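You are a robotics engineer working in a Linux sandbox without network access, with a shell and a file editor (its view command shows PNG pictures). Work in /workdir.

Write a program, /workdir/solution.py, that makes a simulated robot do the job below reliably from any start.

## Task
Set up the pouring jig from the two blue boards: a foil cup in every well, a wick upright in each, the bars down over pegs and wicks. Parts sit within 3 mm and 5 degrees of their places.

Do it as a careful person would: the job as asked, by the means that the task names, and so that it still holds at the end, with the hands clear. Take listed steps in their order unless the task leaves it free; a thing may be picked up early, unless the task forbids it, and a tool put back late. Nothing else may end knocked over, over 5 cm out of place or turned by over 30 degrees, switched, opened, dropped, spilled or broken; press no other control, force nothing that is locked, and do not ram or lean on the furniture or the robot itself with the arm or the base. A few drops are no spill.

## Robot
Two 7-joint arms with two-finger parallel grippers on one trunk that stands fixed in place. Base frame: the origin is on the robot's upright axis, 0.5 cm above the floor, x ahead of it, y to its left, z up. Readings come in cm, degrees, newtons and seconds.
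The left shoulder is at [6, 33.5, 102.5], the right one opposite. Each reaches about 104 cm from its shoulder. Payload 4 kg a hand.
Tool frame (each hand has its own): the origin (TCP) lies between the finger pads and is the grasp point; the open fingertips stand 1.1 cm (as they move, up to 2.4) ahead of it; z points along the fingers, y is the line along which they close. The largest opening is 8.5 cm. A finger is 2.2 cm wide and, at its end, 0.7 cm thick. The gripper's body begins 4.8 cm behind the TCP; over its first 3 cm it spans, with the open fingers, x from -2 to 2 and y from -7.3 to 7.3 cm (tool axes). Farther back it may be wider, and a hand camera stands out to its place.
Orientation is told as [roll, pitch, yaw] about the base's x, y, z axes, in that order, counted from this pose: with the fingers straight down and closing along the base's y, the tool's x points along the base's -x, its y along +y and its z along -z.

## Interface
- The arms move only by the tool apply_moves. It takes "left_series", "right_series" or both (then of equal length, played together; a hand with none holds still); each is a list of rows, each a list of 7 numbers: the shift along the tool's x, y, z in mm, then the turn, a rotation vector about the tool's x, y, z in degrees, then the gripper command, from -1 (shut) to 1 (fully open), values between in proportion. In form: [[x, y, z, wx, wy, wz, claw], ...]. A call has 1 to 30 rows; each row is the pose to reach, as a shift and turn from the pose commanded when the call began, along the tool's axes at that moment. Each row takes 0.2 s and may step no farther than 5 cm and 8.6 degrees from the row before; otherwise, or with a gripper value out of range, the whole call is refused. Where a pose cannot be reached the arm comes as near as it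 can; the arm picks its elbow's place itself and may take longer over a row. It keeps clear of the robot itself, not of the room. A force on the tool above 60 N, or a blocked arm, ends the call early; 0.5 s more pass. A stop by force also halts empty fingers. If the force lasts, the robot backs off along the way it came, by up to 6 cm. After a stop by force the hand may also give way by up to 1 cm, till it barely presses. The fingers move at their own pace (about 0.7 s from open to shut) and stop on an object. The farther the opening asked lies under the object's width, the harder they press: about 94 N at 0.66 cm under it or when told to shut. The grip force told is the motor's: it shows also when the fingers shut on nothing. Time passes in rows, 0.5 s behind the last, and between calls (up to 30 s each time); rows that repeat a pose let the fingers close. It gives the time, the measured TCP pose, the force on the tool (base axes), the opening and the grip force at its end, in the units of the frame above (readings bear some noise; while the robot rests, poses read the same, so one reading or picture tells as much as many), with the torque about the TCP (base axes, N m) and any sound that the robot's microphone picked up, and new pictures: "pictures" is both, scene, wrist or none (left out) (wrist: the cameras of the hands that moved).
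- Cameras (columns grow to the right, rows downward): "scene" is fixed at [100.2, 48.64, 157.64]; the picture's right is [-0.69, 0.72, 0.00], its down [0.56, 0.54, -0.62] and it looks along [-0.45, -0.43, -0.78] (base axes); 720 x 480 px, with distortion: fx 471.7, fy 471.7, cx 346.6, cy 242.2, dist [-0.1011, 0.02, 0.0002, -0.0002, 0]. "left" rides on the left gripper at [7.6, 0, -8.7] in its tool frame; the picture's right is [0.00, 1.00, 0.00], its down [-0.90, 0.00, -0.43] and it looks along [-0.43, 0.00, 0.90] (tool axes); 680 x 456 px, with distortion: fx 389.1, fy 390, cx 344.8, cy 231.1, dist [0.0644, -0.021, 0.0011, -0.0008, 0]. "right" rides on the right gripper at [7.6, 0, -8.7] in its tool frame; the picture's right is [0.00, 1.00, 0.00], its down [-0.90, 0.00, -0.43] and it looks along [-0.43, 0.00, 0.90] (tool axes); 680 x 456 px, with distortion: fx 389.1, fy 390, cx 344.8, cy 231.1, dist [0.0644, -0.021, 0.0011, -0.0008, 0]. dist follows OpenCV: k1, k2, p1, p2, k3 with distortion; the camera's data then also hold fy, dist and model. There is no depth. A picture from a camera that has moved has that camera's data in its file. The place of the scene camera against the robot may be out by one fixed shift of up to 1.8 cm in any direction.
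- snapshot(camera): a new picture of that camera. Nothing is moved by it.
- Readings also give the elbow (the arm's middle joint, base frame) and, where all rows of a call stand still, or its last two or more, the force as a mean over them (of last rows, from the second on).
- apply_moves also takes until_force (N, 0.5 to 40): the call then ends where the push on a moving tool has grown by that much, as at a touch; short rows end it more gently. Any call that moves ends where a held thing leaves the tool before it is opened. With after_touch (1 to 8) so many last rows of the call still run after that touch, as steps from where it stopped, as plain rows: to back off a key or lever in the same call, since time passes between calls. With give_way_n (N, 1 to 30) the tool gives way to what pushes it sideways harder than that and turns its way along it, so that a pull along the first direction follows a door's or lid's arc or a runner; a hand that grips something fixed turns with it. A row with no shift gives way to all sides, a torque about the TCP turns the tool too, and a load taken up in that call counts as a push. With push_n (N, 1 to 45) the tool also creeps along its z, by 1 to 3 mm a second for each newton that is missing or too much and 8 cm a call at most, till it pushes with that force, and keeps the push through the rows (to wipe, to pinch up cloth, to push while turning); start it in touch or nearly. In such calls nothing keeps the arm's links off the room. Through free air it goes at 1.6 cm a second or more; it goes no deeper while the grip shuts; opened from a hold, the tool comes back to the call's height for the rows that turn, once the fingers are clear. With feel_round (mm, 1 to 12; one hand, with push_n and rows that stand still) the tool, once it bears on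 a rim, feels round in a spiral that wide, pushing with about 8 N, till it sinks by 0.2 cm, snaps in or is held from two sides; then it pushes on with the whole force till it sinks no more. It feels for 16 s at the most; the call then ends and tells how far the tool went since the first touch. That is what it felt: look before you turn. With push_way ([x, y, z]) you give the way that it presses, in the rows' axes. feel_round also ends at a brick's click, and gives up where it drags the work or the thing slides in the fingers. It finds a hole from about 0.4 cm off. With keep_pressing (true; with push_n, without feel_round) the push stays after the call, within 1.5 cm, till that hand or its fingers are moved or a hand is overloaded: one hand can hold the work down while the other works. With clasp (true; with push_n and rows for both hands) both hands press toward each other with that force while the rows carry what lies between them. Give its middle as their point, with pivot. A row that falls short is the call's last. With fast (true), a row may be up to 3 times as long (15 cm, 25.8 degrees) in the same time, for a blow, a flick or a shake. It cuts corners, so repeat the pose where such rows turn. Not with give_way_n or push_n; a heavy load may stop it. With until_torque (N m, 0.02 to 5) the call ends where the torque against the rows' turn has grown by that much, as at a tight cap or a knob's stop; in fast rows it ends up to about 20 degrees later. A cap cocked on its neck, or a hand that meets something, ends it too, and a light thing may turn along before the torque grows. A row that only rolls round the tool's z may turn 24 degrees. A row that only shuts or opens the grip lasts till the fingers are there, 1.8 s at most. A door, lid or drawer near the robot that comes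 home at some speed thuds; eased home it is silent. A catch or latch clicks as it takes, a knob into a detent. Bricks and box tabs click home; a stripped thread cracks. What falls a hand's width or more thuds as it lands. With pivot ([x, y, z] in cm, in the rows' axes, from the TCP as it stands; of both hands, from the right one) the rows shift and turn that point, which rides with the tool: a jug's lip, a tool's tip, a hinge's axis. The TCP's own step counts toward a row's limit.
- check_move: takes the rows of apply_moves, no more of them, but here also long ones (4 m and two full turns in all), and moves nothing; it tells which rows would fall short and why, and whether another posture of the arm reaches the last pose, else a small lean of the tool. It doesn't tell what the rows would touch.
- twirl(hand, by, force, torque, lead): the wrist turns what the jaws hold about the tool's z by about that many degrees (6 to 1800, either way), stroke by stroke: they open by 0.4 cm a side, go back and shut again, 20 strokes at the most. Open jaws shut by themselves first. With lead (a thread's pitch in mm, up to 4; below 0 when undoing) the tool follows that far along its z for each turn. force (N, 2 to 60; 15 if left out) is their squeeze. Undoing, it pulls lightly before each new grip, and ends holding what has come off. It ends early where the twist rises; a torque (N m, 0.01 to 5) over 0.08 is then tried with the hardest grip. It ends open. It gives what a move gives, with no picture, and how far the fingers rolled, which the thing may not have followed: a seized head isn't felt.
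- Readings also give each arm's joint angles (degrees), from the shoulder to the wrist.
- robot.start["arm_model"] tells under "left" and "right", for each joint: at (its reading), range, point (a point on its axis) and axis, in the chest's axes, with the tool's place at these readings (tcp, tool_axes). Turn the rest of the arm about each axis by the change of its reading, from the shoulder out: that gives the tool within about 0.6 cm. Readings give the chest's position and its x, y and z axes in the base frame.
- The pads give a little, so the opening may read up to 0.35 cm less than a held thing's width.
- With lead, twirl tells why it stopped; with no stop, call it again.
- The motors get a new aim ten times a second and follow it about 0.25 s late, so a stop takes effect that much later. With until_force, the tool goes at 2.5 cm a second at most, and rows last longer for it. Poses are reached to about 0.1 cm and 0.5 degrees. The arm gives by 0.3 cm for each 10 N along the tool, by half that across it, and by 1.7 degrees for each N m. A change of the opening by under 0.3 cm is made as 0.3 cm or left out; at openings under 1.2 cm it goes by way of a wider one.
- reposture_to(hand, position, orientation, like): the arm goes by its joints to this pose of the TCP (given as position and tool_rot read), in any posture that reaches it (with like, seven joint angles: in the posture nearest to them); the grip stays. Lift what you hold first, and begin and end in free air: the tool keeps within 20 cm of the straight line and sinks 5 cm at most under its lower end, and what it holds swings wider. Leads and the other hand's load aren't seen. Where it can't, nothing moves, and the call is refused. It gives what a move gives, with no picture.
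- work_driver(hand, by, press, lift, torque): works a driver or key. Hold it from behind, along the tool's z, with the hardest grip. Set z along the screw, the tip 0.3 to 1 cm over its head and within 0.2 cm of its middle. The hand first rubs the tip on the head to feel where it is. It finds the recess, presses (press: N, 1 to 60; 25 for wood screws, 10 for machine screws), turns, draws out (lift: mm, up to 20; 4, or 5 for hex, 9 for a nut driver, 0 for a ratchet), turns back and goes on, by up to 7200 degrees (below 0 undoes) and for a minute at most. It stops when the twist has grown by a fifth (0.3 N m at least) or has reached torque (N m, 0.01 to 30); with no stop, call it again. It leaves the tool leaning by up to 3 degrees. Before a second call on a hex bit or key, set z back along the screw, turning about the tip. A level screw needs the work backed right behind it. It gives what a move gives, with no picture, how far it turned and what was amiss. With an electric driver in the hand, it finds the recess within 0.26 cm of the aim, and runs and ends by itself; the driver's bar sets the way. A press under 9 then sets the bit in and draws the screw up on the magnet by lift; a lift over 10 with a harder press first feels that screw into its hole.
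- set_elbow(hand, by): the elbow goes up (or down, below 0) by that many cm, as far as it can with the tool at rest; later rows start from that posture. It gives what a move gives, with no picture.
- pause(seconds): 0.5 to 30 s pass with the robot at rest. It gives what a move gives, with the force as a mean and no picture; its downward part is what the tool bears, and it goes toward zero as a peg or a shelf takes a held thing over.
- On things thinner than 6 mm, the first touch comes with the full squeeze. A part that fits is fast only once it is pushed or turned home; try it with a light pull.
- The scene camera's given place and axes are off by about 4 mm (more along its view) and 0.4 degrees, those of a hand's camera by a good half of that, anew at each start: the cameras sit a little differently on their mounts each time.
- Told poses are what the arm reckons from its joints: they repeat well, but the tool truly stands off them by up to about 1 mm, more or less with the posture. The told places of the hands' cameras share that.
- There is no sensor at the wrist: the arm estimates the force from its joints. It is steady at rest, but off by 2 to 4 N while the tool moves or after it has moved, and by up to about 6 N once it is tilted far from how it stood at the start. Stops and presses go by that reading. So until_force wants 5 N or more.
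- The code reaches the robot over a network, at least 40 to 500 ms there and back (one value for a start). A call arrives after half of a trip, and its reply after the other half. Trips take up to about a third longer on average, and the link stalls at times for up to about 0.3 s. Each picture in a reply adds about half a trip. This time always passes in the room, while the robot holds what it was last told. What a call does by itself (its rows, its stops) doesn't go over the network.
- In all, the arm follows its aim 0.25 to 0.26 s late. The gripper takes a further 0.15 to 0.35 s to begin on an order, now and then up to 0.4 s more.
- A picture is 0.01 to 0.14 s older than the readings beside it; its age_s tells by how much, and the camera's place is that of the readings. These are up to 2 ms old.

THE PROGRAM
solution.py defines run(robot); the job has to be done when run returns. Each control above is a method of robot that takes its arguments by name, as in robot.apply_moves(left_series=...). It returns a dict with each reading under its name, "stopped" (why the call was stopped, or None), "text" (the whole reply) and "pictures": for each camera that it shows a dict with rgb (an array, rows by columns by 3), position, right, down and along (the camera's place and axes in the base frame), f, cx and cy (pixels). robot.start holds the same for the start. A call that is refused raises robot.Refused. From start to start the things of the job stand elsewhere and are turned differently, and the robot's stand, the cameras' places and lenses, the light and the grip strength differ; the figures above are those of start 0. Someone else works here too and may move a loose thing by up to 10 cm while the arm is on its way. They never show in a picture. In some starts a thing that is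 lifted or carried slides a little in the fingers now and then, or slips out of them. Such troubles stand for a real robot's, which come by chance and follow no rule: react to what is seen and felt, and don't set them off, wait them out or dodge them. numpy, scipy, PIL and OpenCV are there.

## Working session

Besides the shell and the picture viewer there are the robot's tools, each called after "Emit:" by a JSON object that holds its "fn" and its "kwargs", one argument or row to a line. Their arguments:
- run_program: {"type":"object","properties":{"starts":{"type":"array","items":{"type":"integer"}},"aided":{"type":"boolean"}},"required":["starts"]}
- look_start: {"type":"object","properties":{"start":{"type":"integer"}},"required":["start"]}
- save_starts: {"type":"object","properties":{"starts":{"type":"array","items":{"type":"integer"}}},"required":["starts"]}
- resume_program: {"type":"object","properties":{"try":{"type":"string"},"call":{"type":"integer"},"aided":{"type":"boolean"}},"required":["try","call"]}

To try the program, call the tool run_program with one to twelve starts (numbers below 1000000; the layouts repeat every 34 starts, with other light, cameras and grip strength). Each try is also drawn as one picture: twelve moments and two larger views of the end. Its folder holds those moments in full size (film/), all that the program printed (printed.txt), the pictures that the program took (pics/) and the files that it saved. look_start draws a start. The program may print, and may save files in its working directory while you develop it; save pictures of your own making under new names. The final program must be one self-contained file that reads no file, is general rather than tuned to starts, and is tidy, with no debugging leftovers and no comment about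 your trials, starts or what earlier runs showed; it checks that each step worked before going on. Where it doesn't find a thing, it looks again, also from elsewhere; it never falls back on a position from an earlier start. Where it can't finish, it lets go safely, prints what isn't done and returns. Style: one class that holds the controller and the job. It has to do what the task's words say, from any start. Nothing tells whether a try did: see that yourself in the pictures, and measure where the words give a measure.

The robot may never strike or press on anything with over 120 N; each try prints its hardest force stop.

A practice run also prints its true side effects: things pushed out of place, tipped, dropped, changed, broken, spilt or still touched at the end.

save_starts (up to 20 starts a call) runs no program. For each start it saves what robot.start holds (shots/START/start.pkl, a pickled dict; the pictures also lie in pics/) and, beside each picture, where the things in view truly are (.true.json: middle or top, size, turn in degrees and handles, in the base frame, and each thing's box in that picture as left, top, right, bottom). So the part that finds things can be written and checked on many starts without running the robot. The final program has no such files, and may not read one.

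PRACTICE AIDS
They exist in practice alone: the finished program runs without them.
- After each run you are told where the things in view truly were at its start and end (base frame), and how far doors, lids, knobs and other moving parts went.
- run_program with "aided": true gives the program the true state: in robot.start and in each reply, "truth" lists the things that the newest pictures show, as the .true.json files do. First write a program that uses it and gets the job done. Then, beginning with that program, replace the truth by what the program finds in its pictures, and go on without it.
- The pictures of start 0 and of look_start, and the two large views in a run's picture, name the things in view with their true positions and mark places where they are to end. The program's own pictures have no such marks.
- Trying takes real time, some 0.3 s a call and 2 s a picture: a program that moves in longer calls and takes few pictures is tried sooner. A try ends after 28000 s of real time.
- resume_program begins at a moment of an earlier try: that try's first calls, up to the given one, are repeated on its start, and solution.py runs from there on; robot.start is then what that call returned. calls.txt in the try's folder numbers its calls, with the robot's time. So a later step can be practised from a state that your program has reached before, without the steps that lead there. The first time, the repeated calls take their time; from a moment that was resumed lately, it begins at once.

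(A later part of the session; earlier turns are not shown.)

```bash
cd /workdir && wc -l src/p*.py && cat src/p6.py
```

```text
  365 src/p1.py
   85 src/p2.py
  223 src/p3.py
   78 src/p4.py
  296 src/p5.py
  599 src/p6.py
 1646 total


class JigSetter:
    """The controller and the job. One arm works at a time; a step that did not work raises RuntimeError."""

    def __init__(self, robot):
        self.robot, self.state = robot, robot.start
        self.arms = {hand: self.new_arm(hand) for hand in HANDS}
        self.arm = self.arms["left"]
        self.table = TABLE_GUESS
        self.board = {}
        self.loose = {kind.name: [] for kind in KINDS}
        self.seated = {kind.name: {} for kind in KINDS}
        self.astray = []                # wicks that stand off the middle of their cups
        self.rests = []                 # where the bars lay at first
        self.failed = []                # grasps that came to nothing
        self.held = None

    def new_arm(self, hand):
        """What is kept of an arm: its orders, its camera, and the jig's pose as that camera sees it."""
        picture, (position, axes) = self.robot.snapshot(camera=hand)["pictures"][hand], self.pose(hand)
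        own = np.stack([picture[k] for k in ("right", "down", "along")], 1)
        camera = Record(told=((picture["position"] - position) @ axes, axes.T @ own), mount=np.zeros(6), grey=0.0)
        return Record(hand=hand, aim=(position, axes), opening=WIDE_OPEN, camera=camera, jig=None)

    # ------------------------------------------------------------ moving

    def reading(self, name, hand=None):
        return self.state[f"{hand or self.arm.hand}_{name}"]

    def pose(self, hand=None):
        turned = Rotation.from_euler("xyz", self.reading("tool_rot", hand), degrees=True).as_matrix()
        return np.array(self.reading("position", hand), float), turned @ TOLD_ZERO

    def arrived(self):
        (position, axes), (aim, aim_axes) = self.pose(), self.arm.aim
        return np.linalg.norm(position - aim) < 0.2 and np.linalg.norm(axes - aim_axes) < 0.025

    def send(self, poses, **options):
        position, axes = self.arm.aim
        rows = [[*(10 * (p - position) @ axes), *Rotation.from_matrix(axes.T @ a).as_rotvec(degrees=True),
                 2 * self.arm.opening / WIDE_OPEN - 1] for p, a in poses]
        self.state = self.robot.apply_moves(**{self.arm.hand + "_series": np.array(rows).tolist()}, **options)
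        self.arm.aim = self.pose() if self.state["stopped"] else poses[-1]
        if self.reading("elbow")[2] < self.table + ELBOW_HEIGHT:
            self.robot.set_elbow(hand=self.arm.hand, by=25)

    def follow(self, poses, **options):
        """Runs the hand through these poses, one a row; tells whether it got to the last."""
        for first in range(0, len(poses), 21):
            self.send(poses[first:first + 21], **options)
            if not self.arrived():
                self.send([self.arm.aim] * 2)
            if self.state["stopped"] or not self.arrived():
                self.arm.aim = self.pose()
                return False
        return True

    def path(self, *legs):
        """The rows from the present pose through these legs (pose, cm a row), with one more to settle."""
        poses = [self.arm.aim]
        for pose, pace in legs:
            poses += path_between(self.arm.hand, poses[-1], pose, pace)
        return poses[1:] + poses[-1:]

    def raised(self, pose, more=0.0):
        """The pose, lifted till the hand and what it holds are over the pegs."""
        floor = self.table + SAFE_HEIGHT + more + (self.held.kind.hang if self.held else 0.0)
        return shifted(pose, UP * max(floor - lowest(pose, 2.0), 0.0))

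    def head_for(self, pose):
        """Goes to a pose, or right over it, without ever coming below the safe height; tells if it got there."""
        hand, pose = self.arm.hand, self.raised(pose)
        for attempt in range(3):
            if attempt == 1:
                self.unwind(pose)
            way = [in_reach(hand, self.raised(p)) for p in self.path((pose, 3.0 if self.held else 4.0))[:-2]]
            there = self.follow(self.path(*[(p, 4.8) for p in way + [pose]]))
            self.check_hold()
            wound_up = np.abs(self.reading("joint angles")[:5:2]).max() > 110
            if there and (attempt or self.held or not wound_up):
                return True
        return False

    def travel(self, pose):
        if not self.head_for(pose):
            raise RuntimeError(f"the {self.arm.hand} hand did not get where it was sent")

    def unwind(self, pose):
        """Rises, then goes by the joints to a place high over that pose, with the elbow up and the wrist plain."""
        hand = self.arm.hand
        self.follow(self.path((self.raised(self.arm.aim, 12.0), 3.0)))
        wrist = SHOULDER[hand] + turn(UP, heading(pose[0] - SHOULDER[hand])) @ WRIST_ALOFT
        position = (wrist + WRIST_BACK * pose[1][:, 2]).tolist()
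        orientation = Rotation.from_matrix(pose[1] @ TOLD_ZERO).as_euler("xyz", degrees=True).tolist()
        with suppress(self.robot.Refused):
            self.state = self.robot.reposture_to(hand=hand, position=position, orientation=orientation,
                                                 like=plain_joints(hand, pose).tolist())
        print("unwind", hand, np.round(self.pose()[0] - position), np.round(self.reading("joint angles"))) if self.arm.jig is not None else 0  # DEBUG
        self.arm.aim = self.pose()

    def rise(self):
        for _ in range(2):
            if self.follow(self.path((self.raised(self.arm.aim), 1.2))):
                return

    def grip(self, opening):
        self.arm.opening = opening
        self.follow([self.arm.aim])

    def park(self):
        shoulder = SHOULDER[self.arm.hand]
        azimuth = 40 * np.sign(shoulder[1])
        self.travel((shoulder + turn(UP, azimuth) @ [50, 0, 6], tool_axes(azimuth, 5)))

    def use(self, hand):
        """Makes that arm the one at work, with the other out of its way."""
        if hand != self.arm.hand:
            self.park()
            self.arm = self.arms[hand]
        if self.arm.jig is not None:
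            self.table = self.arm.jig[2]

    # ------------------------------------------------------------ looking

    def picture(self):
        picture = self.robot.snapshot(camera=self.arm.hand)["pictures"][self.arm.hand]
        return make_view(picture, self.reading("gripper_width"), self.arm.camera)

    def look(self, middle, stations):
        """Pictures of a place from stations (aim outward, aim to the left, distance, tilts, spin)."""
        self.arm.opening = self.arm.opening if self.held else WIDE_OPEN
        middle, views = np.array([*middle[:2], self.table + 1.5]), []
        outward = turn(UP, heading(middle - SHOULDER[self.arm.hand]))
        for ahead, aside, *station in stations:
            pose = view_pose(self.arm.hand, middle + outward @ [ahead, aside, 0], *station)
            if pose is not None:
                self.head_for(pose)
                views.append(self.picture())
        if not views:
            raise RuntimeError(f"a place is too far for the {self.arm.hand} camera")
        return views

    def find_jig(self, views):
        """Searches these views for the jig, then looks at it from right above."""
        pose = search_jig(views, self.table, (66, 0), (30, 45))
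        if pose is not None:
            views = self.look(pose, OVERHEAD_STATIONS)
            pose = search_jig(views[:1], self.table, pose, (24, 24))
        if pose is None:
            raise RuntimeError("the jig is not in sight")
        return pose, views

    def get_bearings(self, ahead):
        """Finds the table, the jig and the boards, and learns how each camera truly sits."""
        over = {}
        for hand in HANDS:
            self.use(hand)
            over[hand] = self.look([ahead, 0.8 * SHOULDER[hand][1]], [(0, 0, 44, 0, 0, 0)])
        for hand in reversed(HANDS):
            self.use(hand)
            pose, views = self.find_jig(over["left"] + over["right"])
            self.arm.jig = calibrate(views + self.look(pose, CALIBRATION_STATIONS), pose, self.arm.camera)
            if self.arm.jig is None:
                raise RuntimeError("the pictures of the jig do not agree")
            self.table = self.arm.jig[2]
        views = [mounted(view, self.arms[hand].camera.mount) for hand in HANDS for view in over[hand]]
        boards = [search_board(views, self.table, (64, SHOULDER[hand][1]), (32, 45), BOARD_HALF[hand])
                  for hand in HANDS]
        if any(board is None for board in boards):
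            raise RuntimeError("a blue board is not in sight")
        self.board = dict(zip(HANDS, boards))

    def track_jig(self, views):
        """Brings the jig's pose up to date; where it has been moved, finds it anew and tells so."""
        before = self.arm.jig
        pose, found = fit_jig(views, before)
        moved = not found
        if moved:
            pose, views = self.find_jig(self.look(before, [(-3, 0, 40, 0, 0, 0)]))
            pose, found = fit_jig(views, np.r_[pose[:2], before[2], pose[3]], (0.8, 0.5, 0.25))
            pose[3] = before[3] + wrap(pose[3] - before[3], 180)
        if not found:
            raise RuntimeError("the jig is not in sight")
        self.arm.jig = pose
        return moved

    def seat(self, kind, index):
        """A part of that kind as it is to end up."""
        return thing_at(placed(self.arm.jig, [*kind.seats[index], kind.level]), turn(UP, self.arm.jig[3] + 90))

    def empty(self, kind):
        return [index for index in range(len(kind.seats)) if index not in self.seated[kind.name]]

    def lacks(self, kind):
        return sum(part.score > 0.75 for part in self.loose[kind.name]) < len(self.empty(kind))

    def inspect(self):
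        """Looks at the jig from all sides, and notes which seats hold a part that sits right."""
        views = self.look(self.arm.jig, JIG_STATIONS)
        if self.track_jig(views):
            views = self.look(self.arm.jig, JIG_STATIONS)
        self.astray = []
        for kind in reversed(KINDS):
            for index in range(len(kind.seats)):
                self.check_seat(kind, index, views)
        return views

    def check_seat(self, kind, index, views):
        """Notes and tells whether a part sits right in that seat. One view alone gives a rough check."""
        seat, rough = self.seat(kind, index), len(views) == 1
        covered = kind is WICK and index // 2 in self.seated["bar"]
        if kind is WICK and not rough:
            part = fit_tip(views, seat) if covered else search_cup_floor(views, seat)
        else:
            part = kind.fit(views, seat)
        print("sits", kind.name, index, len(views), np.round(part.middle - seat.middle, 2), round(tilt_of(part.axis), 1), round(part.score, 2))  # DEBUG
        self.seated[kind.name].pop(index, None)
        if part.score > (0.25 if rough else 0.45):
            if distance(part, seat) < kind.slack + 0.1 * (rough or covered) and tilt_of(part.axis) < 5 + 5 * rough:
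                self.seated[kind.name][index] = part
            elif kind is WICK:
                self.astray.append(thing_at(part.middle, part.axes))
        return index in self.seated[kind.name]

    def search(self, kind, views, middle, half):
        """The parts of that kind in an area. Wicks are also sought in the cups, and told from the pegs."""
        parts = kind.search(views, self.table, middle, half)
        if kind is not WICK:
            return parts
        parts += [search_toppled(views, cup) for cup in self.seated["cup"].values()
                  if (np.abs(cup.middle[:2] - middle[:2]) < half).all()]
        pegs = placed(self.arm.jig, PEGS)
        return [part for part in best_apart(parts, 0.62, 0.9)
                if np.linalg.norm((pegs - part.middle)[:, :2], axis=1).min() > 0.7 * part.axis[2]]

    def survey(self, kind, views):
        """Finds the loose parts round their board and the jig; where some are missing, round this arm's board too."""
        places = [self.arm.jig]
        farther = (WIDE_STATIONS, 18) if self.arm.hand == kind.hand else (BOARD_STATIONS, 11)
        for side, stations, margin in ((kind.hand, BOARD_STATIONS, 11), (self.arm.hand, *farther)):
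            places.append(self.board[side])
            views = views + self.look(places[-1], stations)
            low, high = np.min(places, 0), np.max(places, 0)
            for each in [kind] + [BAR] * (kind is WICK):
                found = self.search(each, views, (low + high) / 2, (high - low)[:2] / 2 + 12 + margin)
                self.loose[each.name] = [
                    part for part in best_apart(found + self.astray * (each is WICK), 0.0, 0.9)
                    if min(gaps(part.middle[None], solid)[0] for solid in self.furniture()[1:]) < margin
                    and all(distance(part, other) > 1.2 for other in self.seated[each.name].values())]
            print("survey", kind.name, [(np.round(p.middle, 1).tolist(), round(tilt_of(p.axis)), round(float(p.score), 2)) for p in self.loose[kind.name]])  # DEBUG
            if not self.lacks(kind):
                break
        self.rests = self.rests or [thing_at(bar.middle, bar.axes) for bar in self.loose["bar"]]

    def forget(self, kind, part):
        self.loose[kind.name] = [p for p in self.loose[kind.name] if p is not part]
        self.seated[kind.name] = {i: p for i, p in self.seated[kind.name].items() if p is not part}

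    # ------------------------------------------------------------ choosing grasps

    def furniture(self):
        """The table, the jig and the two boards."""
        table = block(self.arm.jig[:3] - 10 * UP, np.eye(3), (200, 200, 10))
        boards = [slab(np.r_[pose[:2], self.table, pose[3]], BOARD_HALF[side], BOARD_TOP)
                  for side, pose in self.board.items()]
        return [table, slab(self.arm.jig, JIG_HALF, JIG_TOP)] + boards

    def obstacles(self, but):
        """The pegs, and all parts but one."""
        solids = [tube(peg, UP, 0.0, (0.25, PEG_TOP)) for peg in placed(self.arm.jig, PEGS * [1, 1, 0])]
        for kind in KINDS:
            for part in self.loose[kind.name] + list(self.seated[kind.name].values()):
                if part is not but:
                    solids += kind.solids(part)
        return solids

    def failures_at(self, point):
        return [axes for position, axes in self.failed if np.linalg.norm((point - position)[:2]) < 2.5]

    def doubt(self, pose):
        """What it costs to try a grasp again that is like one that failed."""
        return sum(2.0 * max(1 - np.linalg.norm(pose[1] - axes), 0) for axes in self.failures_at(pose[0]))

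    def best_pose(self, hand, options, opening, solids):
        return cheapest(hand, [(cost + self.doubt(pose), pose) for cost, pose in options], opening, solids)

    def plan_transfer(self, hand, kind, part, goal, shift=0.0):
        """The best plan for taking a part (once it has been shifted so) and setting it down at goal, or None."""
< truncated lines 298-324 >
...g(self, wick, opening):
        """A plan for taking a lying wick and standing it up, or else for laying it down handier; or None."""
        hand, solids = self.arm.hand, self.furniture() + self.obstacles(wick)
        spots, plans = self.free_spots(wick), []
        for lean in np.r_[np.arange(20, 150, 7.5), -np.arange(20, 150, 7.5)]:
            options = [option for option in crossing_poses(wick, lean) if tilt_of(-option[1][1][:, 2]) < 63]
            take_cost, take = self.best_pose(hand, options, opening, solids + wick_solids(wick)[1:])
            if take:
                take = sunk(take, solids[:4])
                options = standing_poses(wick, take, lean, spots) + laying_poses(hand, wick, take, spots)
                put_cost, put = cheapest(hand, options, WICK.release, solids)
                plans.append((take_cost + put_cost, Record(take=take, opening=opening, put=put)))
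        take_cost, take = self.best_pose(hand, tab_poses(wick), opening, solids)
        if take:
            put_cost, put = cheapest(hand, laying_poses(hand, wick, take, spots), WICK.release, solids)
            plans.append((3 + take_cost + put_cost, Record(take=take, opening=opening, put=put)))
        print("righting", round(least(plans)[0], 1), opening, round(take_cost, 1), [(round(tilt_of(-p[1][:, 2])), round(twist_of(hand, p))) for q in [least(plans)[1]] if q for p in (q.take, q.put)])  # DEBUG
        return least(plans)[1]

    # ------------------------------------------------------------ taking and placing

    def measure(self, kind, part):
        """Brings a part's place up to date from close by; tells False where a doubtful part proves to be none."""
        views = self.look(part.middle, CLOSE_STATIONS)
        found = self.search(kind, views, part.middle, (kind.span, kind.span))
        if not lies(kind, part):
            found += best_apart([kind.fit(views, part)], 0.45 if kind is WICK else 0.75, 0.0)
        found = [p for p in found if distance(p, part) < 1.5]
        if found:
            vars(part).update(vars(max(found, key=lambda p: p.score - distance(p, part) / 3)))
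        elif part.score > 0.8 or not lies(kind, part):
            raise RuntimeError(f"a {kind.name} is not where it was seen")
        return bool(found)

    def approach(self, kind, part, pose):
        """Goes over a part and makes sure that it is still there."""
        self.travel(pose)
        again = kind.fit([self.picture()], part)
        print("approach", kind.name, np.round(part.middle, 2), round(part.score, 2), np.round(again.middle - part.middle, 2), round(again.score, 2), round(tilt_of(-pose[1][:, 2])))  # DEBUG
        if again.score < 0.35 or distance(again, part) > 1.0:
            raise RuntimeError(f"a {kind.name} has been moved")

    def take(self, kind, pose, opening):
        """Goes down round a part, grips it and lifts it."""
        closing = pose[1][:, 1]
        near = shifted(pose, 1.5 * (UP - closing[2] * closing))
        self.grip(opening)
        self.follow(self.path((self.raised(near), 1.0), (near, 0.5), (pose, 0.3)), until_force=8)
        if np.linalg.norm(self.pose()[0] - pose[0]) > 0.3:
            raise RuntimeError(f"something is in the way beside a {kind.name}")
        self.close_on(kind)
        self.held = Record(kind=kind, taken=self.pose())
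        self.check_hold()
        self.rise()
        self.check_hold()

    def close_on(self, kind):
        """Grips a part. On a foil cup the fingers come in by tiny steps, at most one past their first touch."""
        if kind is not CUP:
            return self.grip(max(kind.width - 0.6, 0.0))
        forces = [0.0]
        for opening in (3.83, 3.79, 3.75, 3.72, 3.69):
            if self.arm.opening < opening + 0.35:
                self.grip(opening + 0.4)
            self.grip(opening)
            forces.append(self.squeeze())
            if forces[-1] > 3 * FELT or forces[-2] > FELT:
                break
        if max(forces) < FELT:
            raise RuntimeError("the fingers found no cup")

    def squeeze(self):
        """The grip force as a mean of several readings, in which even a light touch shows."""
        forces = [self.reading("grip_force")]
        while len(forces) < 4 and sum(forces) < 1.2:
            self.state = self.robot.pause(seconds=0.5)
            forces.append(self.reading("grip_force"))
        return np.mean(forces)

    def check_hold(self):
        if self.held:
            kind, width = self.held.kind, self.reading("gripper_width")
            fits = max(0.4 * kind.width, kind.width - 0.45) < width < 2 * kind.width
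            if not fits or "left the" in (self.state["stopped"] or ""):
                self.held = None
                raise RuntimeError(f"the {kind.name} is not in the fingers")

    def put(self, pose):
        """Lowers what is held to that pose, lets go and rises clear."""
        kind, near = self.held.kind, shifted(pose, 0.7 * UP)
        self.travel(pose)
        if self.follow(self.path((near, kind.pace)), until_force=kind.push) or self.pose()[0][2] < near[0][2] + 0.5:
            self.follow(self.path((pose, 0.2)) + [pose], until_force=7)
        self.check_hold()
        print("put", kind.name, np.round(self.pose()[0] - pose[0], 2), self.reading("wrist_force"))  # DEBUG
        if self.pose()[0][2] > near[0][2] + 0.2:
            raise RuntimeError(f"a {kind.name} caught on something on its way down")
        self.held = None
        self.grip(kind.release)
        self.rise()

    def fetch(self, kind, part, make_plan):
        """Measures a part, plans, takes it and carries it over the pose for setting it down.

        Gives that pose, or None where there is no plan.
        """
        self.failed.append((part.middle, np.zeros((3, 3))))
        plan = self.measure(kind, part) and make_plan()
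        if not plan:
            return None
        self.failed[-1] = part.middle, plan.take[1]
        self.approach(kind, part, plan.take)
        self.take(kind, plan.take, plan.opening)
        self.travel(plan.put)
        return plan.put

    def transfer(self, kind, part, goal):
        """Brings a part to the place that goal() gives; tells whether a way to do so was found."""
        if not self.fetch(kind, part, lambda: self.plan_transfer(self.arm.hand, kind, part, goal())):
            return False
        self.forget(kind, part)
        view, over = self.picture(), self.pose()
        print("held", kind.name, np.round(riding(part, self.held.taken, over).middle, 2).tolist(), np.round(riding(part, self.held.taken, over).axes, 4).tolist())  # DEBUG
        part = slid(kind, view, between_pads(riding(part, self.held.taken, over), over))
        print("slid", np.round(part.middle, 2), round(tilt_of(part.axis), 1), round(part.score, 2))  # DEBUG
        if part.score < 0.5:
            self.held = self.held if self.squeeze() > FELT else None
            raise RuntimeError(f"the {kind.name} is not in the fingers as it was taken")
        jig, found = fit_jig([view], self.arm.jig)
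        if not found or np.abs(placed(jig, PEGS) - placed(self.arm.jig, PEGS)).max() > 0.2:
            self.track_jig(self.look(self.arm.jig, OVERHEAD_STATIONS))
        self.put(self.plan_seating(kind, riding(between_pads(part, over), over, self.pose()), goal()))
        return True

    def stand_up(self, wick):
        """Stands a lying wick up on the board, if need be after laying it down handier; tells whether it stands."""
        for _ in range(3):
            pose = self.fetch(WICK, wick, lambda: (self.plan_righting(wick, WICK.opening)
                                                   or self.plan_righting(wick, NARROW_OPEN)))
            if pose is None:
                break
            after = riding(wick, self.held.taken, pose)
            self.put(pose)
            self.failed.pop()
            vars(wick).update(vars(wick_on(foot_of(after), UP if tilt_of(after.axis) < 30 else after.axis, 1.0)))
            if not lies(WICK, wick):
                return True
        return False

    def lay_flat(self, views):
        """Takes a bar that stands on its edge between the cups and tips it over on the board; tells whether it did."""
        bar = search_lanes(views, self.arm.jig) if self.lacks(BAR) else None
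        if bar is None or bar.score < 0.5:
            return False
        hand, level = self.arm.hand, thing_at(bar.middle + 0.6 * UP, axes_along(bar.axes[:, 0]))
        tipping = turn([1, 0, 0], np.copysign(40, bar.axes[2, 1]))
        for spot, yaw in product(self.free_spots(None), (90, -90)):
            goal = thing_at(spot + 2.2 * UP, turn(UP, self.board[hand][3] + yaw) @ tipping)
            plan = self.plan_transfer(hand, BAR_ON_EDGE, level, goal)
            if plan:
                self.travel(plan.take)
                self.take(BAR_ON_EDGE, plan.take, plan.opening)
                self.put(plan.put)
                return True
        return False

    def nudge(self, bar, seat):
        """Pushes a bar that cannot be gripped along its length till it can be; tells whether it did."""
        hand, solids = self.arm.hand, self.furniture() + self.obstacles(bar)
        for length, way in product((2.0, 4.0, 6.0, 8.0), (bar.axes[:, 0], -bar.axes[:, 0])):
            stroke = (length + 1.5) * way * [1, 1, 0]
            pose = cheapest(hand, pushing_poses(bar, way, stroke, solids), 0.0, solids)[1]
            if pose and self.plan_transfer(hand, BAR, bar, seat, length * way):
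                self.travel(pose)
                self.grip(0.0)
                if not self.follow(self.path((pose, 0.5), (shifted(pose, stroke), 0.4)), until_force=12):
                    raise RuntimeError("a bar would not slide")
                self.follow(self.path((shifted(self.arm.aim, -0.7 * way), 0.4)))
                self.rise()
                bar.middle = bar.middle + (length + 1.0) * way
                return True
        return False

    def let_go(self):
        """Puts back what the hand still holds, and leaves it open over the pegs."""
        if not self.held and self.arm.opening < WIDE_OPEN:
            self.grip(min(self.reading("gripper_width") + 0.5, WIDE_OPEN))
        self.rise()
        if self.held:
            with suppress(RuntimeError):
                self.travel(self.held.taken)
                self.put(shifted(self.held.taken, 0.1 * UP))
        if self.held:
            kind, self.held = self.held.kind, None
            self.grip(kind.release)
        self.rise()

    # ------------------------------------------------------------ the job

    def serve(self, kind, index):
        """Fills a seat with the handiest part; tells whether there was one that this arm can bring there.

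        For a seat that the arm on the parts' side cannot reach, the other arm may also take a seated part.
        """
        seat, jig = self.seat(kind, index), self.furniture()[1]
        reaches = {hand: self.plan_transfer(hand, kind, seat, seat) for hand in {kind.hand, self.arm.hand}}
        if not reaches[self.arm.hand]:
            return False

        def bring(part):
            return self.transfer(kind, part, lambda: self.seat(kind, index))

        def bother(part):
            on_jig = gaps(part.middle[None] - 2.5 * UP, jig)[0] < 0.5
            return (len(self.failures_at(part.middle)) + lies(kind, part) - 5 * on_jig + min(distance(part, seat), 5)
                    + 30 * max(0.78 - part.score, 0) - part.score / 2)
        spare = [] if reaches[kind.hand] else list(self.seated[kind.name].values())
        parts = [p for p in sorted(self.loose[kind.name], key=bother) + spare if len(self.failures_at(p.middle)) < 6]
        if not (any((not lies(kind, part) or self.stand_up(part)) and bring(part) for part in parts)
                or kind is BAR and any(self.nudge(bar, seat) and bring(bar) for bar in self.loose["bar"])):
            return False
        self.grip(WIDE_OPEN)
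        if not self.check_seat(kind, index, [self.picture()]):
            raise RuntimeError(f"a {kind.name} does not seem to sit right")
        self.failed.pop()
        return True

    def uncover(self, kind):
        """Takes back a bar that lies over a seat whose cup or wick is not right; tells whether there was one."""
        seats = np.reshape([self.seat(kind, index).middle for index in self.empty(kind)], (-1, 3))
        bars = [bar for bar in self.loose["bar"] + list(self.seated["bar"].values())
                if any(gaps(seats, bar_solids(bar)[0]) < CUP_RADIUS) and len(self.failures_at(bar.middle)) < 2]
        rests = [rest for rest in self.rests if all(distance(rest, bar) > 2.5 for bar in self.loose["bar"])]
        return any(self.transfer(BAR, bar, lambda: rest) for bar, rest in product(bars, rests))

    def fill(self, kind):
        """Serves the empty seats: first where a loose part is near, then from far to near. Tells if all were."""
        def order(index):
            seat = self.seat(kind, index)
            return (min([distance(part, seat) for part in self.loose[kind.name]] + [4.0]),
                    -np.linalg.norm(seat.middle - SHOULDER[self.arm.hand]))
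        return all([self.serve(kind, index) for index in sorted(self.empty(kind), key=order)])

    def work(self):
        """Inspects the jig and fills its lowest unfinished layer, over and over, till all is seen to sit right."""
        most, setbacks, helping = 0, 0, False
        while setbacks < 10:
            try:
                if not self.board:
                    self.get_bearings((62, 70, 54)[setbacks % 3])
                views = self.inspect()
                kind = next((kind for kind in KINDS if self.empty(kind)), None)
                if kind is None:
                    return
                count = sum(len(seats) for seats in self.seated.values())
                most, setbacks = max(most, count), 0 if count > most else setbacks
                if (self.arm.hand == kind.hand) == helping:
                    self.use(HANDS[self.arm.hand == "left"])
                    views = self.inspect()
                self.survey(kind, views)
                cleared = self.lay_flat(views) if kind is BAR else self.uncover(kind)
                if not cleared:
                    helping = not self.fill(kind) and not helping
            except (RuntimeError, ValueError, self.robot.Refused) as mishap:
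                print(f"Looking again: {mishap}.")
                self.let_go()
            setbacks += 1

    def run(self):
        try:
            self.work()
        except Exception as trouble:
            print(f"Giving up: {trouble!r}.")
            print(__import__("traceback").format_exc()[-900:])  # DEBUG
        with suppress(RuntimeError, self.robot.Refused):
            self.let_go()
            self.park()
        for kind in KINDS:
            if self.empty(kind):
                print(f"Not done: {len(self.empty(kind))} of the {len(kind.seats)} {kind.name}s are not in place.")


def run(robot):
    JigSetter(robot).run()
```

```bash
cd /workdir && cat src/p5.py
```

```text
# ---------------------------------------------------------------- planning the hand's poses

def tool_axes(azimuth, lean):
    """Fingers that lean toward that azimuth, with the camera on top (underneath for a lean below 0)."""
    return turn(UP, azimuth) @ turn([0, -1, 0], lean) @ DOWN


def twist_of(hand, pose):
    """How far the hand is turned from having its camera on the side away from the shoulder."""
    m = pose[1] @ DOWN
    return wrap(heading([m[0, 0] + m[1, 1], m[1, 0] - m[0, 1]]) - heading(pose[0] - SHOULDER[hand]))


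def plain_joints(hand, pose):
    """Roughly the joint angles for a pose with the elbow up and the wrist not flipped."""
    side = -np.sign(SHOULDER[hand][1])
    return np.array([side * heading(pose[0] - SHOULDER[hand]), 25, 0, 75, 0, 60, side * twist_of(hand, pose)])


def wrist_of(hand, pose):
    """The wrist's centre, counted from the shoulder."""
    return pose[0] - WRIST_BACK * pose[1][:, 2] - SHOULDER[hand]


def least_reach(wrist):
    """How far out the wrist has to stay at its height; any nearer, the arm folds up and drops its elbow."""
    return 32.7 - 0.6 * wrist[2]


def in_reach(hand, pose):
    """The pose, shifted on the level if the wrist is too near the shoulder or too far from it."""
    wrist = wrist_of(hand, pose)
    out, most = np.hypot(*wrist[:2]), np.sqrt((WRIST_FAR + 1.0) ** 2 - wrist[2] ** 2)
    return shifted(pose, (np.clip(out, least_reach(wrist), most) / out - 1) * wrist * [1, 1, 0])


def strain(hand, pose, leeway=0.0):
    """How awkward a pose is for the arm; infinite where it is out of reach."""
    wrist = wrist_of(hand, pose)
    far, twist = np.linalg.norm(wrist), abs(twist_of(hand, pose))
    if np.hypot(*wrist[:2]) < least_reach(wrist) or far > WRIST_FAR + leeway or twist > 135 + 4 * leeway:
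        return np.inf
    droop = np.degrees(np.arccos((FOREARM ** 2 + far ** 2 - UPPER_ARM ** 2) / (2 * FOREARM * far)))
    forearm = turn(UP, heading(wrist)) @ turn([0, 1, 0], tilt_of(wrist) + droop)
    fingers = forearm.T @ pose[1][:, 2]
    if tilt_of(fingers) > 108 + 2 * leeway:
        return np.inf
    return 0.6 * (twist / 135) ** 2 + 0.12 * max(far - 69, 0) + 3.0 * max(0.4 - fingers[0], 0)


def view_pose(hand, point, distance, out, side, spin):
    """The pose from which the camera sees a point, tilted outward and sideways about as asked."""
    options = []
    for extra in np.arange(-45.0, 60.0, 2.5):
        camera = (turn(UP, heading(point - SHOULDER[hand])) @ turn([0, -1, 0], out + extra)
                  @ turn([1, 0, 0], side) @ turn(UP, spin))
        axes = camera @ tool_axes(0, CAMERA_TILT)
        pose = point + distance * camera[:, 2] - axes @ CAMERA_AT, axes
        options.append((strain(hand, pose) + abs(extra) / 25, pose))
    return least(options)[1]


@cache
def hand_points(opening):
    """Points on the hand's surface in the tool frame, and the margin that each stands for."""
    boxes = [(box, 1.5) for box in HAND_BOXES]
    for (x, y0, y1, z0, z1), step in zip(finger_boxes(opening), (0.3, 0.5, 1.0, 1.5)):
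        boxes += [((-x, x, side * y0, side * y1, z0, z1), step) for side in (-1, 1)]
    points, margins = [], []
    for box, step in boxes:
        ends = np.reshape(box, (3, 2))
        grid = np.array(list(product(*(np.linspace(a, b, int(abs(b - a) / step) + 2) for a, b in ends))))
        grid = grid[np.isclose(grid[..., None], ends).any((1, 2))]
        points.append(grid)
        margins.append(np.full(len(grid), 0.6 * (step - 0.3)))
    return np.concatenate(points), np.concatenate(margins)


def block(middle, axes, half):
    return Record(middle=middle, axes=axes, half=np.array(half), radius=None)


def tube(middle, axis, radius, half):
    """A ring of that radius about an axis; half holds its half width and half height."""
    return Record(middle=middle, axes=swing(axis), half=np.array(half), radius=radius)


def slab(pose, half, top):
    return block(pose[:3], turn(UP, pose[3]), [*half, top])


def cup_solids(cup):
    return [tube(cup.middle, cup.axis, CUP_RADIUS - 0.06, (0.06, CUP_HEIGHT / 2))]


def wick_solids(wick):
    return [tube(wick.middle, wick.axis, 0.0, (0.15, WICK_LENGTH / 2)),
            tube(foot_of(wick), wick.axis, 0.0, (TAB_RADIUS, 0.1))]


def bar_solids(bar):
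    return [block(bar.middle - 0.4 * UP, bar.axes, BAR_HALF + [0, 0, 0.4])]


def gaps(points, solid):
    local = np.abs((points - solid.middle) @ solid.axes)
    if solid.radius is not None:
        local = np.stack([np.abs(np.hypot(local[:, 0], local[:, 1]) - solid.radius), local[:, 2]], 1)
    beyond = local - solid.half
    return np.linalg.norm(np.maximum(beyond, 0), axis=1) + np.minimum(beyond.max(1), 0)


def crowding(pose, opening, solids, leeway):
    """What the narrow gaps round the hand cost; infinite where the hand would touch."""
    points, margins = hand_points(opening)
    points = pose[0] + points @ pose[1].T
    low = points[:, 2] < points[:, 2].min() + SAFE_HEIGHT
    room = np.array([(gaps(points[low], solid) - margins[low]).min() for solid in solids])
    return np.inf if room.min() < 0.02 - leeway else 5.0 * (np.maximum(0.6 - room, 0) ** 2).sum()


def least(options):
    """The cheapest of options (cost, what); what is None where all cost infinitely much."""
    return min([(np.inf, None)] + options, key=lambda option: option[0])


def cheapest(hand, options, opening, solids, leeway=0.0):
    """Of options (cost, pose), the one that costs least with the arm's strain and the crowding added."""
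    best = np.inf, None
    options = [(cost + strain(hand, pose, 3 * leeway), pose) for cost, pose in options]
    for cost, pose in sorted(options, key=lambda option: option[0]):
        if cost >= best[0]:
            break
        best = least([best, (cost + crowding(pose, opening, solids, leeway), pose)])
    return best


def lowest(pose, opening):
    points, margins = hand_points(opening)
    return pose[0][2] + (points @ pose[1][2] - margins).min()


def sunk(pose, surfaces):
    """The pose lowered till the shut fingers just touch a surface, if that takes under 4 mm."""
    points = pose[0] + hand_points(0.0)[0] @ pose[1].T
    depths = [d for d in np.arange(0.0, 0.4, 0.02) if min(gaps(points - d * UP, s).min() for s in surfaces) < 0.02]
    return shifted(pose, -min(depths, default=0.0) * UP)


def tips_at(point, axes, opening):
    """The pose with the middle of the finger tips at that point."""
    return point - axes[:, 2] * tip_ahead(opening), axes


def shifted(pose, shift):
    return pose[0] + shift, pose[1]


def carried(pose, point, rotation, goal):
    """The pose after a point that rides with the hand has been turned about and brought to goal."""
    return goal + rotation @ (pose[0] - point), rotation @ pose[1]


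def riding(part, before, after):
    """A held part after the hand has gone from one pose to another."""
    return thing_at(*carried((part.middle, part.axes), before[0], after[1] @ before[1].T, after[0]))


def between_pads(part, pose):
    """A held part as the pads centre and align it: with its y along theirs."""
    closing = pose[1][:, 1]
    way = unit(np.cross(closing, part.axis))
    return thing_at(part.middle - closing * ((part.middle - pose[0]) @ closing),
                    np.stack([way, closing, np.cross(way, closing)], 1), part.score)


def slid(kind, view, part):
    """A held part as that view shows it, wherever it may have slid or turned to between the pads."""
    way, closing, _ = part.axes.T
    fits = [kind.fit([view], thing_at(part.middle + shift * way, turn(closing, pitch) @ part.axes), held=True)
            for shift, pitch in product(np.linspace(-1.6, 1.6, 11), kind.pitches)]

    def likelihood(fit):
        return fit.score - distance(fit, part) / 15 - min(1.3 * np.linalg.norm(fit.axis - part.axis), 0.27)
    return max(fits, key=likelihood, default=part)


def path_between(hand, start, end, pace):
    """Poses a row apart, on which the wrist never winds past its stop and level things stay level."""
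    spin = (twist_of(hand, end) - twist_of(hand, start)
            + wrap(heading(end[0] - SHOULDER[hand]) - heading(start[0] - SHOULDER[hand])))
    rest = Rotation.from_matrix(start[1].T @ turn(UP, -spin) @ end[1]).as_rotvec(degrees=True)
    count = int(max(np.linalg.norm(end[0] - start[0]) / pace, (abs(spin) + np.linalg.norm(rest)) / 8.2)) + 1
    return [(start[0] + part * (end[0] - start[0]), turn(UP, part * spin) @ start[1] @ turn(rest, part))
            for part in np.arange(1, count + 1) / count]


def grip_poses(kind, thing, grip):
    """Options (cost, pose), all round a thing, for holding it with that grip."""
    cost, lean, ahead, height = grip
    return [(cost / 2, tips_at(thing.middle + thing.axes @ turn(UP, azimuth) @ [ahead, 0, height],
                               thing.axes @ tool_axes(azimuth, lean), kind.width)) for azimuth in kind.azimuths]


def crossing_poses(wick, lean):
    """Options (cost, pose) for pinching a lying wick with the fingers at that angle to its stem."""
    options = []
    for roll, along, depth in product((0, -8, 8, -16, 16), np.arange(1.0, 3.3, 0.3), (0.6, 0.3, 0.22, 0.15)):
        axes = wick.axes @ tool_axes(heading(wick.axis) + roll + 180 * (lean < 0), lean)
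        through = unit(axes[:, 2] - (axes[:, 2] @ wick.axis) * wick.axis)
        corner = 1.1 * np.clip(axes[:, 0] @ through / 0.3, -1, 1) * axes[:, 0]
        options.append((abs(roll) / 12 + 0.08 / depth ** 2 + 2 * max(along - 2.6, 0),
                        tips_at(foot_of(wick) + along * wick.axis + depth * through - corner, axes, 0.0)))
    return options


def tab_poses(wick):
    """Options (cost, pose) for pinching a lying wick's tab by its faces, over the stem or beside it."""
    options = []
    places = [(x, 0, -0.27) for x in np.linspace(-0.9, 0.9, 7)] + list(product((-1.37, 1.37), [0], (0.15, 0.4)))
    for side, lean, place in product((-90, 90), range(-45, 46, 15), places):
        axes = levelling(wick, 90).T @ tool_axes(heading(wick.axis) + side, lean)
        options.append((abs(lean) / 30 + abs(place[0]), tips_at(foot_of(wick) + axes @ place, axes, 0.0)))
    return options


def levelling(wick, tilt):
    """The shortest turn that brings a wick to that tilt."""
    return turn(unit(np.cross(UP, wick.axis)), tilt - tilt_of(wick.axis))


def standing_poses(wick, take, lean, spots):
    """Options (cost, pose) for standing a wick, pinched at that angle to its stem, on one of the spots."""
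    options = []
    for spot, azimuth, slant in product(spots, range(0, 360, 15), (0, 10, 20)):
        rotation = turn(UP, azimuth) @ wick.axes.T @ turn(take[1][:, 1], -slant * np.sign(lean))
        goal = spot + UP * (0.15 + TAB_RADIUS * np.sin(np.radians(slant)))
        options.append(((slant / 20) ** 2 + (abs(lean) - slant) / 30, carried(take, foot_of(wick), rotation, goal)))
    return options


def laying_poses(hand, wick, take, spots):
    """Options (cost, pose) for laying a wick on one of the spots, turned so that it is easy to take again."""
    options = []
    for spot, azimuth in product(spots, range(0, 360, 15)):
        rotation = turn(UP, azimuth) @ levelling(wick, LYING_TILT)
        retake = tips_at(spot, tool_axes(heading(-rotation @ wick.axis), 56), 0.0)
        options.append((8 + 2 * strain(hand, retake), carried(take, wick.middle, rotation, spot + 0.7 * UP)))
    return options


def pushing_poses(bar, way, stroke, solids):
    """Options (cost, pose) for the shut fingers behind a bar's end, from which they are free to make that stroke."""
    options = []
    for side, lean in product((1, -1), (0, 10, 20, 30)):
        axes = tool_axes(heading(-side * way), side * lean)
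        corner = bar.middle - (BAR_HALF[0] + 0.5 + lean / 80) * way - 0.15 * UP
        pose = tips_at(corner + 1.1 * side * axes[:, 0], axes, 0.0)
        options.append((lean / 30 + max(crowding(shifted(pose, part * stroke), 0.0, solids, 0.0)
                                        for part in np.linspace(0, 1, 5)), pose))
    return options


# ---------------------------------------------------------------- the kinds of part
#
# hand: the arm on their side. span: how far round its last place a part is sought.
# width, opening, release: the fingers' gap on the part, before taking it, and on letting it go.
# azimuths: from where it may be gripped. pitches: how it may turn between the pads. hang: how far it hangs under them.
# grips: cost, the fingers' lean, and their tips' place from the part's middle (ahead and up).
# seats, level, slack: where its middle belongs on the jig, how high, and how far off it may be.
# drop, pace, push: from how high it is let go, cm a row on the way down, and the force that ends that way.

CUP = Record(name="cup", hand="left", search=search_cups, fit=fit_cup, solids=cup_solids, span=5.0,
             width=3.85, opening=4.6, release=4.3, azimuths=range(0, 360, 10), pitches=range(-24, 25, 12), hang=1.0,
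             grips=[(abs(lean - 20) / 15, lean, 0.0, 1.1 * np.sin(np.radians(lean)) - 0.25)
                    for lean in (10, 20, 30, 40)],
             seats=WELLS[:, :2], level=WELL_FLOOR + CUP_HEIGHT / 2, slack=0.27, drop=0.12, pace=0.5, push=8)
WICK = Record(name="wick", hand="right", search=search_wicks, fit=fit_wick, solids=wick_solids, span=3.0,
              width=0.2, opening=1.3, release=1.3, azimuths=range(0, 360, 15), pitches=(), hang=2.6,
              grips=[(abs(lean - 10) / 20, lean, 0.0, 0.6 + lean / 200) for lean in (0, 10, 20, 30, 38, 46)],
              seats=WELLS[:, :2], level=CUP_FLOOR + WICK_LENGTH / 2, slack=0.2, drop=0.03, pace=0.5, push=8)
BAR = Record(name="bar", hand="right", search=search_bars, fit=fit_bar, solids=bar_solids, span=8.0,
             width=1.8, opening=2.6, release=2.6, azimuths=(0, 180), pitches=(-8, 0, 8), hang=0.6,
             grips=[(abs(lean - 20) / 20 + abs(ahead) / 2, lean, ahead, 1.1 * np.sin(np.radians(lean)) - 0.37)
                    for lean in (10, 20, 30, 38, 46) for ahead in (0.0, -1.5, -3.0, -6.0, 6.0)],
             seats=[(a, 0.0) for a in COLUMNS], level=WELL_FLOOR + CUP_HEIGHT + BAR_HALF[2], slack=0.27,
             drop=0.15, pace=0.2, push=28)
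BAR_ON_EDGE = Record(**{**vars(BAR), "width": 1.0, "opening": 2.2, "release": 3.4, "hang": 1.2})
KINDS = (CUP, WICK, BAR)


def lies(kind, part):
    """Whether a part has fallen over, so that it cannot be seated straight away."""
    return kind is WICK and tilt_of(part.axis) > 10
```

```bash
cd /workdir && sed -n 295,328p src/p6.py && cat src/p4.py && cat sub.py && cat t58.py | head -60
```

```text
            plans.append((take_cost + put_cost, Record(take=take, opening=kind.opening, put=put)))
        return least(plans)[1]

    def plan_seating(self, kind, part, seat):
        """The pose, near the present one, that brings the held part from where it is into its seat."""
        turns = [seat.axes @ turn(UP, azimuth) @ part.axes.T for azimuth in kind.azimuths]
        options = [(10 * np.linalg.norm(rotation - np.eye(3)),
                    carried(self.pose(), part.middle, rotation, seat.middle + kind.drop * UP)) for rotation in turns]
        pose = cheapest(self.arm.hand, options, kind.release, self.furniture() + self.obstacles(None), 0.25)[1]
        if pose is None:
            raise RuntimeError(f"the {kind.name} cannot be seated as it is held")
        return pose

    def free_spots(self, but):
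        """Places on the working arm's board that are far from all else."""
        board, half = self.board[self.arm.hand], BOARD_HALF[self.arm.hand]
        grid = level_grid([0, 0, BOARD_TOP], half - 3, 0.5).reshape(-1, 3)
        spots = placed(np.r_[board[:2], self.table, board[3]], grid)
        room = np.min([gaps(spots + 1.5 * UP, solid) for solid in self.obstacles(but)], 0)
        return peaks(room, spots, min(4.0, room.max() - 0.1), 5.0, 4)

    def plan_righting(self, wick, opening):
        """A plan for taking a lying wick and standing it up, or else for laying it down handier; or None."""
        hand, solids = self.arm.hand, self.furniture() + self.obstacles(wick)
        spots, plans = self.free_spots(wick), []
        for lean in np.r_[np.arange(20, 150, 7.5), -np.arange(20, 150, 7.5)]:
            options = [option for option in crossing_poses(wick, lean) if tilt_of(-option[1][1][:, 2]) < 63]
            take_cost, take = self.best_pose(hand, options, opening, solids + wick_solids(wick)[1:])
            if take:
                take = sunk(take, solids[:4])
                options = standing_poses(wick, take, lean, spots) + laying_poses(hand, wick, take, spots)
                put_cost, put = cheapest(hand, options, WICK.release, solids)
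                plans.append((take_cost + put_cost, Record(take=take, opening=opening, put=put)))
        take_cost, take = self.best_pose(hand, tab_poses(wick), opening, solids)


# ---------------------------------------------------------------- finding bars

def axes_along(way):
    """The axes of a bar that lies along that way with its holes upright."""
    across = unit(np.cross(UP, way))
    return np.stack([unit(way), across, np.cross(unit(way), across)], 1)


def fit_bar(views, bar, held=False):
    """Refines a bar's pose by the edges of its top; the score is the part of them that agrees."""
    middle, axes = bar.middle, bar.axes
    points, normals = outline(BAR_HALF, BAR_HALF[2], 0.6)
    spokes = circle(UP, 20)
    points = np.concatenate([points] + [r * spokes + [x, 0, BAR_HALF[2]] for x, r in zip(BAR_HOLES, HOLE_RADII)])
    tangents = np.cross(UP, np.concatenate([normals] + [spokes] * 4))

    def moved(x):
        return middle + axes @ x[:3], axes @ Rotation.from_rotvec(x[3:] / BAR_HALF[0]).as_matrix()
    for reach in (0.25, 0.15, 0.1):
        marks = [find_edges(v, middle + points @ axes.T, tangents @ axes.T, reach) for v in views]

        def misses(x):
            centre, turned = moved(x)
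            return np.concatenate([((project(v, centre + points @ turned.T) - pixels) * across).sum(1)[good]
                                   * 16 / max(scale_at(v, middle), 16)
                                   for v, (pixels, across, good) in zip(views, marks)])
        middle, axes = moved(robust_fit(misses, np.zeros(6), 0.6, [1, 1, 1 + 30 * held, 1000, 1, 1]))
    seen = sum(in_sight(v, middle + points @ axes.T).sum() for v in views)
    return thing_at(middle, axes, (np.abs(misses(np.zeros(6))) < 1.3).sum() / max(seen, 42 if held else 60))


def search_bars(views, table, middle, half):
    """All loose bars in that area: four dark holes in a row."""
    scales = [scale_at(v, np.array([*middle[:2], table + 2.0])) for v in views]
    dark = [np.clip(-band(v.log[..., 0], 0.4 * scale) / 0.4, 0, 1.5) for v, scale in zip(views, scales)]
    grids = np.array([level_grid([*middle[:2], table + z], half, 0.15) for z in np.arange(0.65, 4.6, 0.4)])
    agree = np.array([agreement(views, dark, grid) for grid in grids])
    holes = peaks(agree.max(0), np.take_along_axis(grids, agree.argmax(0)[None, ..., None], 0)[0], 0.35, 1.2, 60)
    guesses = []
    for (one, other), (a, b) in product(permutations(holes, 2), ((0, 3), (0, 2))):
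        if abs(np.linalg.norm(other - one) - BAR_HOLES[b] + BAR_HOLES[a]) < 0.25:
            way = unit(other - one)
            row = one + np.outer(np.subtract(BAR_HOLES, BAR_HOLES[a]), way)
            between = np.r_[row + way, row - way]
            score = np.sqrt(agreement(views, dark, row)).mean() - agreement(views, dark, between).mean()
            guesses.append(thing_at(row.mean(0), axes_along(way), score))
    fits, bars = [], []
    for guess in best_apart(guesses, 0.55, 0.5)[:24]:
        for roll in (0, -22, 22):
            axes = guess.axes @ turn([1, 0, 0], roll)
            if not (roll and any(fit.score > 0.85 and distance(fit, guess) < 1.5 for fit in fits)):
                fits.append(fit_bar(views, thing_at(guess.middle - 0.2 * axes[:, 2], axes)))
    for bar in best_apart(fits, 0.6, 0.0):
        if all((np.abs((bar.middle - other.middle) @ other.axes) > 1.5 * BAR_HALF).any() for other in bars):
            bars.append(bar)
    return bars


def search_lanes(views, jig):
    """What looks most like a bar that has fallen on its edge between two columns of cups, by its narrow top."""
    lane, aside, along, yaw, roll = np.mgrid[-5.8:5.9:5.8, -0.6:0.65:0.1, -5:6, -4:5, -30:31:15].reshape(5, -1)
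    middles = placed(jig, np.stack([lane + aside, along, JIG_TOP + BAR_HALF[1] + np.abs(roll) / 250], 1))
    axes = Rotation.from_euler("xz", np.stack([roll, jig[3] + 90 + yaw], 1), degrees=True).as_matrix()
    sides = np.array(list(product(np.linspace(-6.4, 6.4, 12), (-1, 1), [BAR_HALF[1]])))
    ends = np.array(list(product((-1, 1), (-0.2, 0.0, 0.2), [BAR_HALF[1]])))
    inner, outer = (middles[:, None] + np.r_[sides * [1, y, 1], ends * [x, 1, 1]] @ axes.swapaxes(1, 2)
                    for x, y in ((6.4, 0.33), (7.6, 0.57)))
    scores, seen = 0.0, 1.0
    for view in views:
        top, beside = (sample(view.log, project(view, points)) for points in (inner, outer))
        even = np.linalg.norm(top - np.median(top, 1, keepdims=True), axis=2) < 0.25
        free = in_sight(view, inner)
        scores += (np.minimum(np.linalg.norm(top - beside, axis=2) / 0.25, 1) * even * free).sum(1)
        seen += free.sum(1)
    best = (scores / seen).argmax()
    return thing_at(middles[best], axes[best], (scores / seen)[best])
def sub(f,*pairs):
    s=open('/workdir/src/'+f+'.py').read()
    for a,b in pairs:
        assert a in s,(f,a); s=s.replace(a,b)
    open('/workdir/src/'+f+'.py','w').write(s)
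def put(f,name,text):
    """replace def `name` (function or method) by text"""
    import re
    s=open('/workdir/src/'+f+'.py').read()
    m=re.search(r'^( *)def '+name+r'\(',s,re.M); ind=len(m.group(1))
    e=re.search(r'\n\n+(?= {0,%d}\S)'%ind,s[m.start():])
    end=m.start()+e.start() if e else len(s.rstrip())
    open('/workdir/src/'+f+'.py','w').write(s[:m.start()]+text.strip('\n')+s[end:])
from lib import *
from multiprocessing import Pool
import sys
def one(r):
    L=Log(r).setup(); o=[]; P=notes(L,'put bar'); S=notes(L,'slid')
    for n,k,p in helds(L):
        if k is not BAR: continue
        m=[a for a,t in notes(L,'sits cup 0 5') if a<n][-1]; h=hand_at(L,L.shots(1,n)[-1])
        j0,f=fit_jig([L.view(a) for a in L.shots(1,m)[-5:]],L.jig[h],(0.8,0.5,0.25)); j1,f1=fit_jig([L.view(L.shots(1,n)[-1])],j0)
        i=np.argmin([np.linalg.norm(placed(j0,[a,0,0])[:2]-p.middle[:2]) for a in COLUMNS]); q=[[COLUMNS[i],b,0] for b in (-5.9,5.9)]
        e=[a for a,t in P if n<a<n+8]
        if not e: continue
        F=max((L.calls[a][2][h+'_wrist_force'] for a in range(n,e[0]) if L.calls[a][0]!='snapshot'),key=np.linalg.norm)
        sl=np.array([t for a,t in S if a==n][0].split('[')[1].split(']')[0].split(),float)
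        o.append((r,n,i,(placed(j1,q)-placed(j0,q))[:,:2].mean(0),sl-p.middle,np.array(F)))
    return o
O=sum(Pool().map(one,[r for p in sys.argv[1:] for r in runs(p)]),[])
for o in O:
    if np.linalg.norm(o[5])>6: print(*o)
for k in (3,4): A=np.array([o[k] for o in O]); print(len(A),A.mean(0),A.std(0),np.percentile(np.linalg.norm(A[:,:2],axis=1),[50,90,100]))
```

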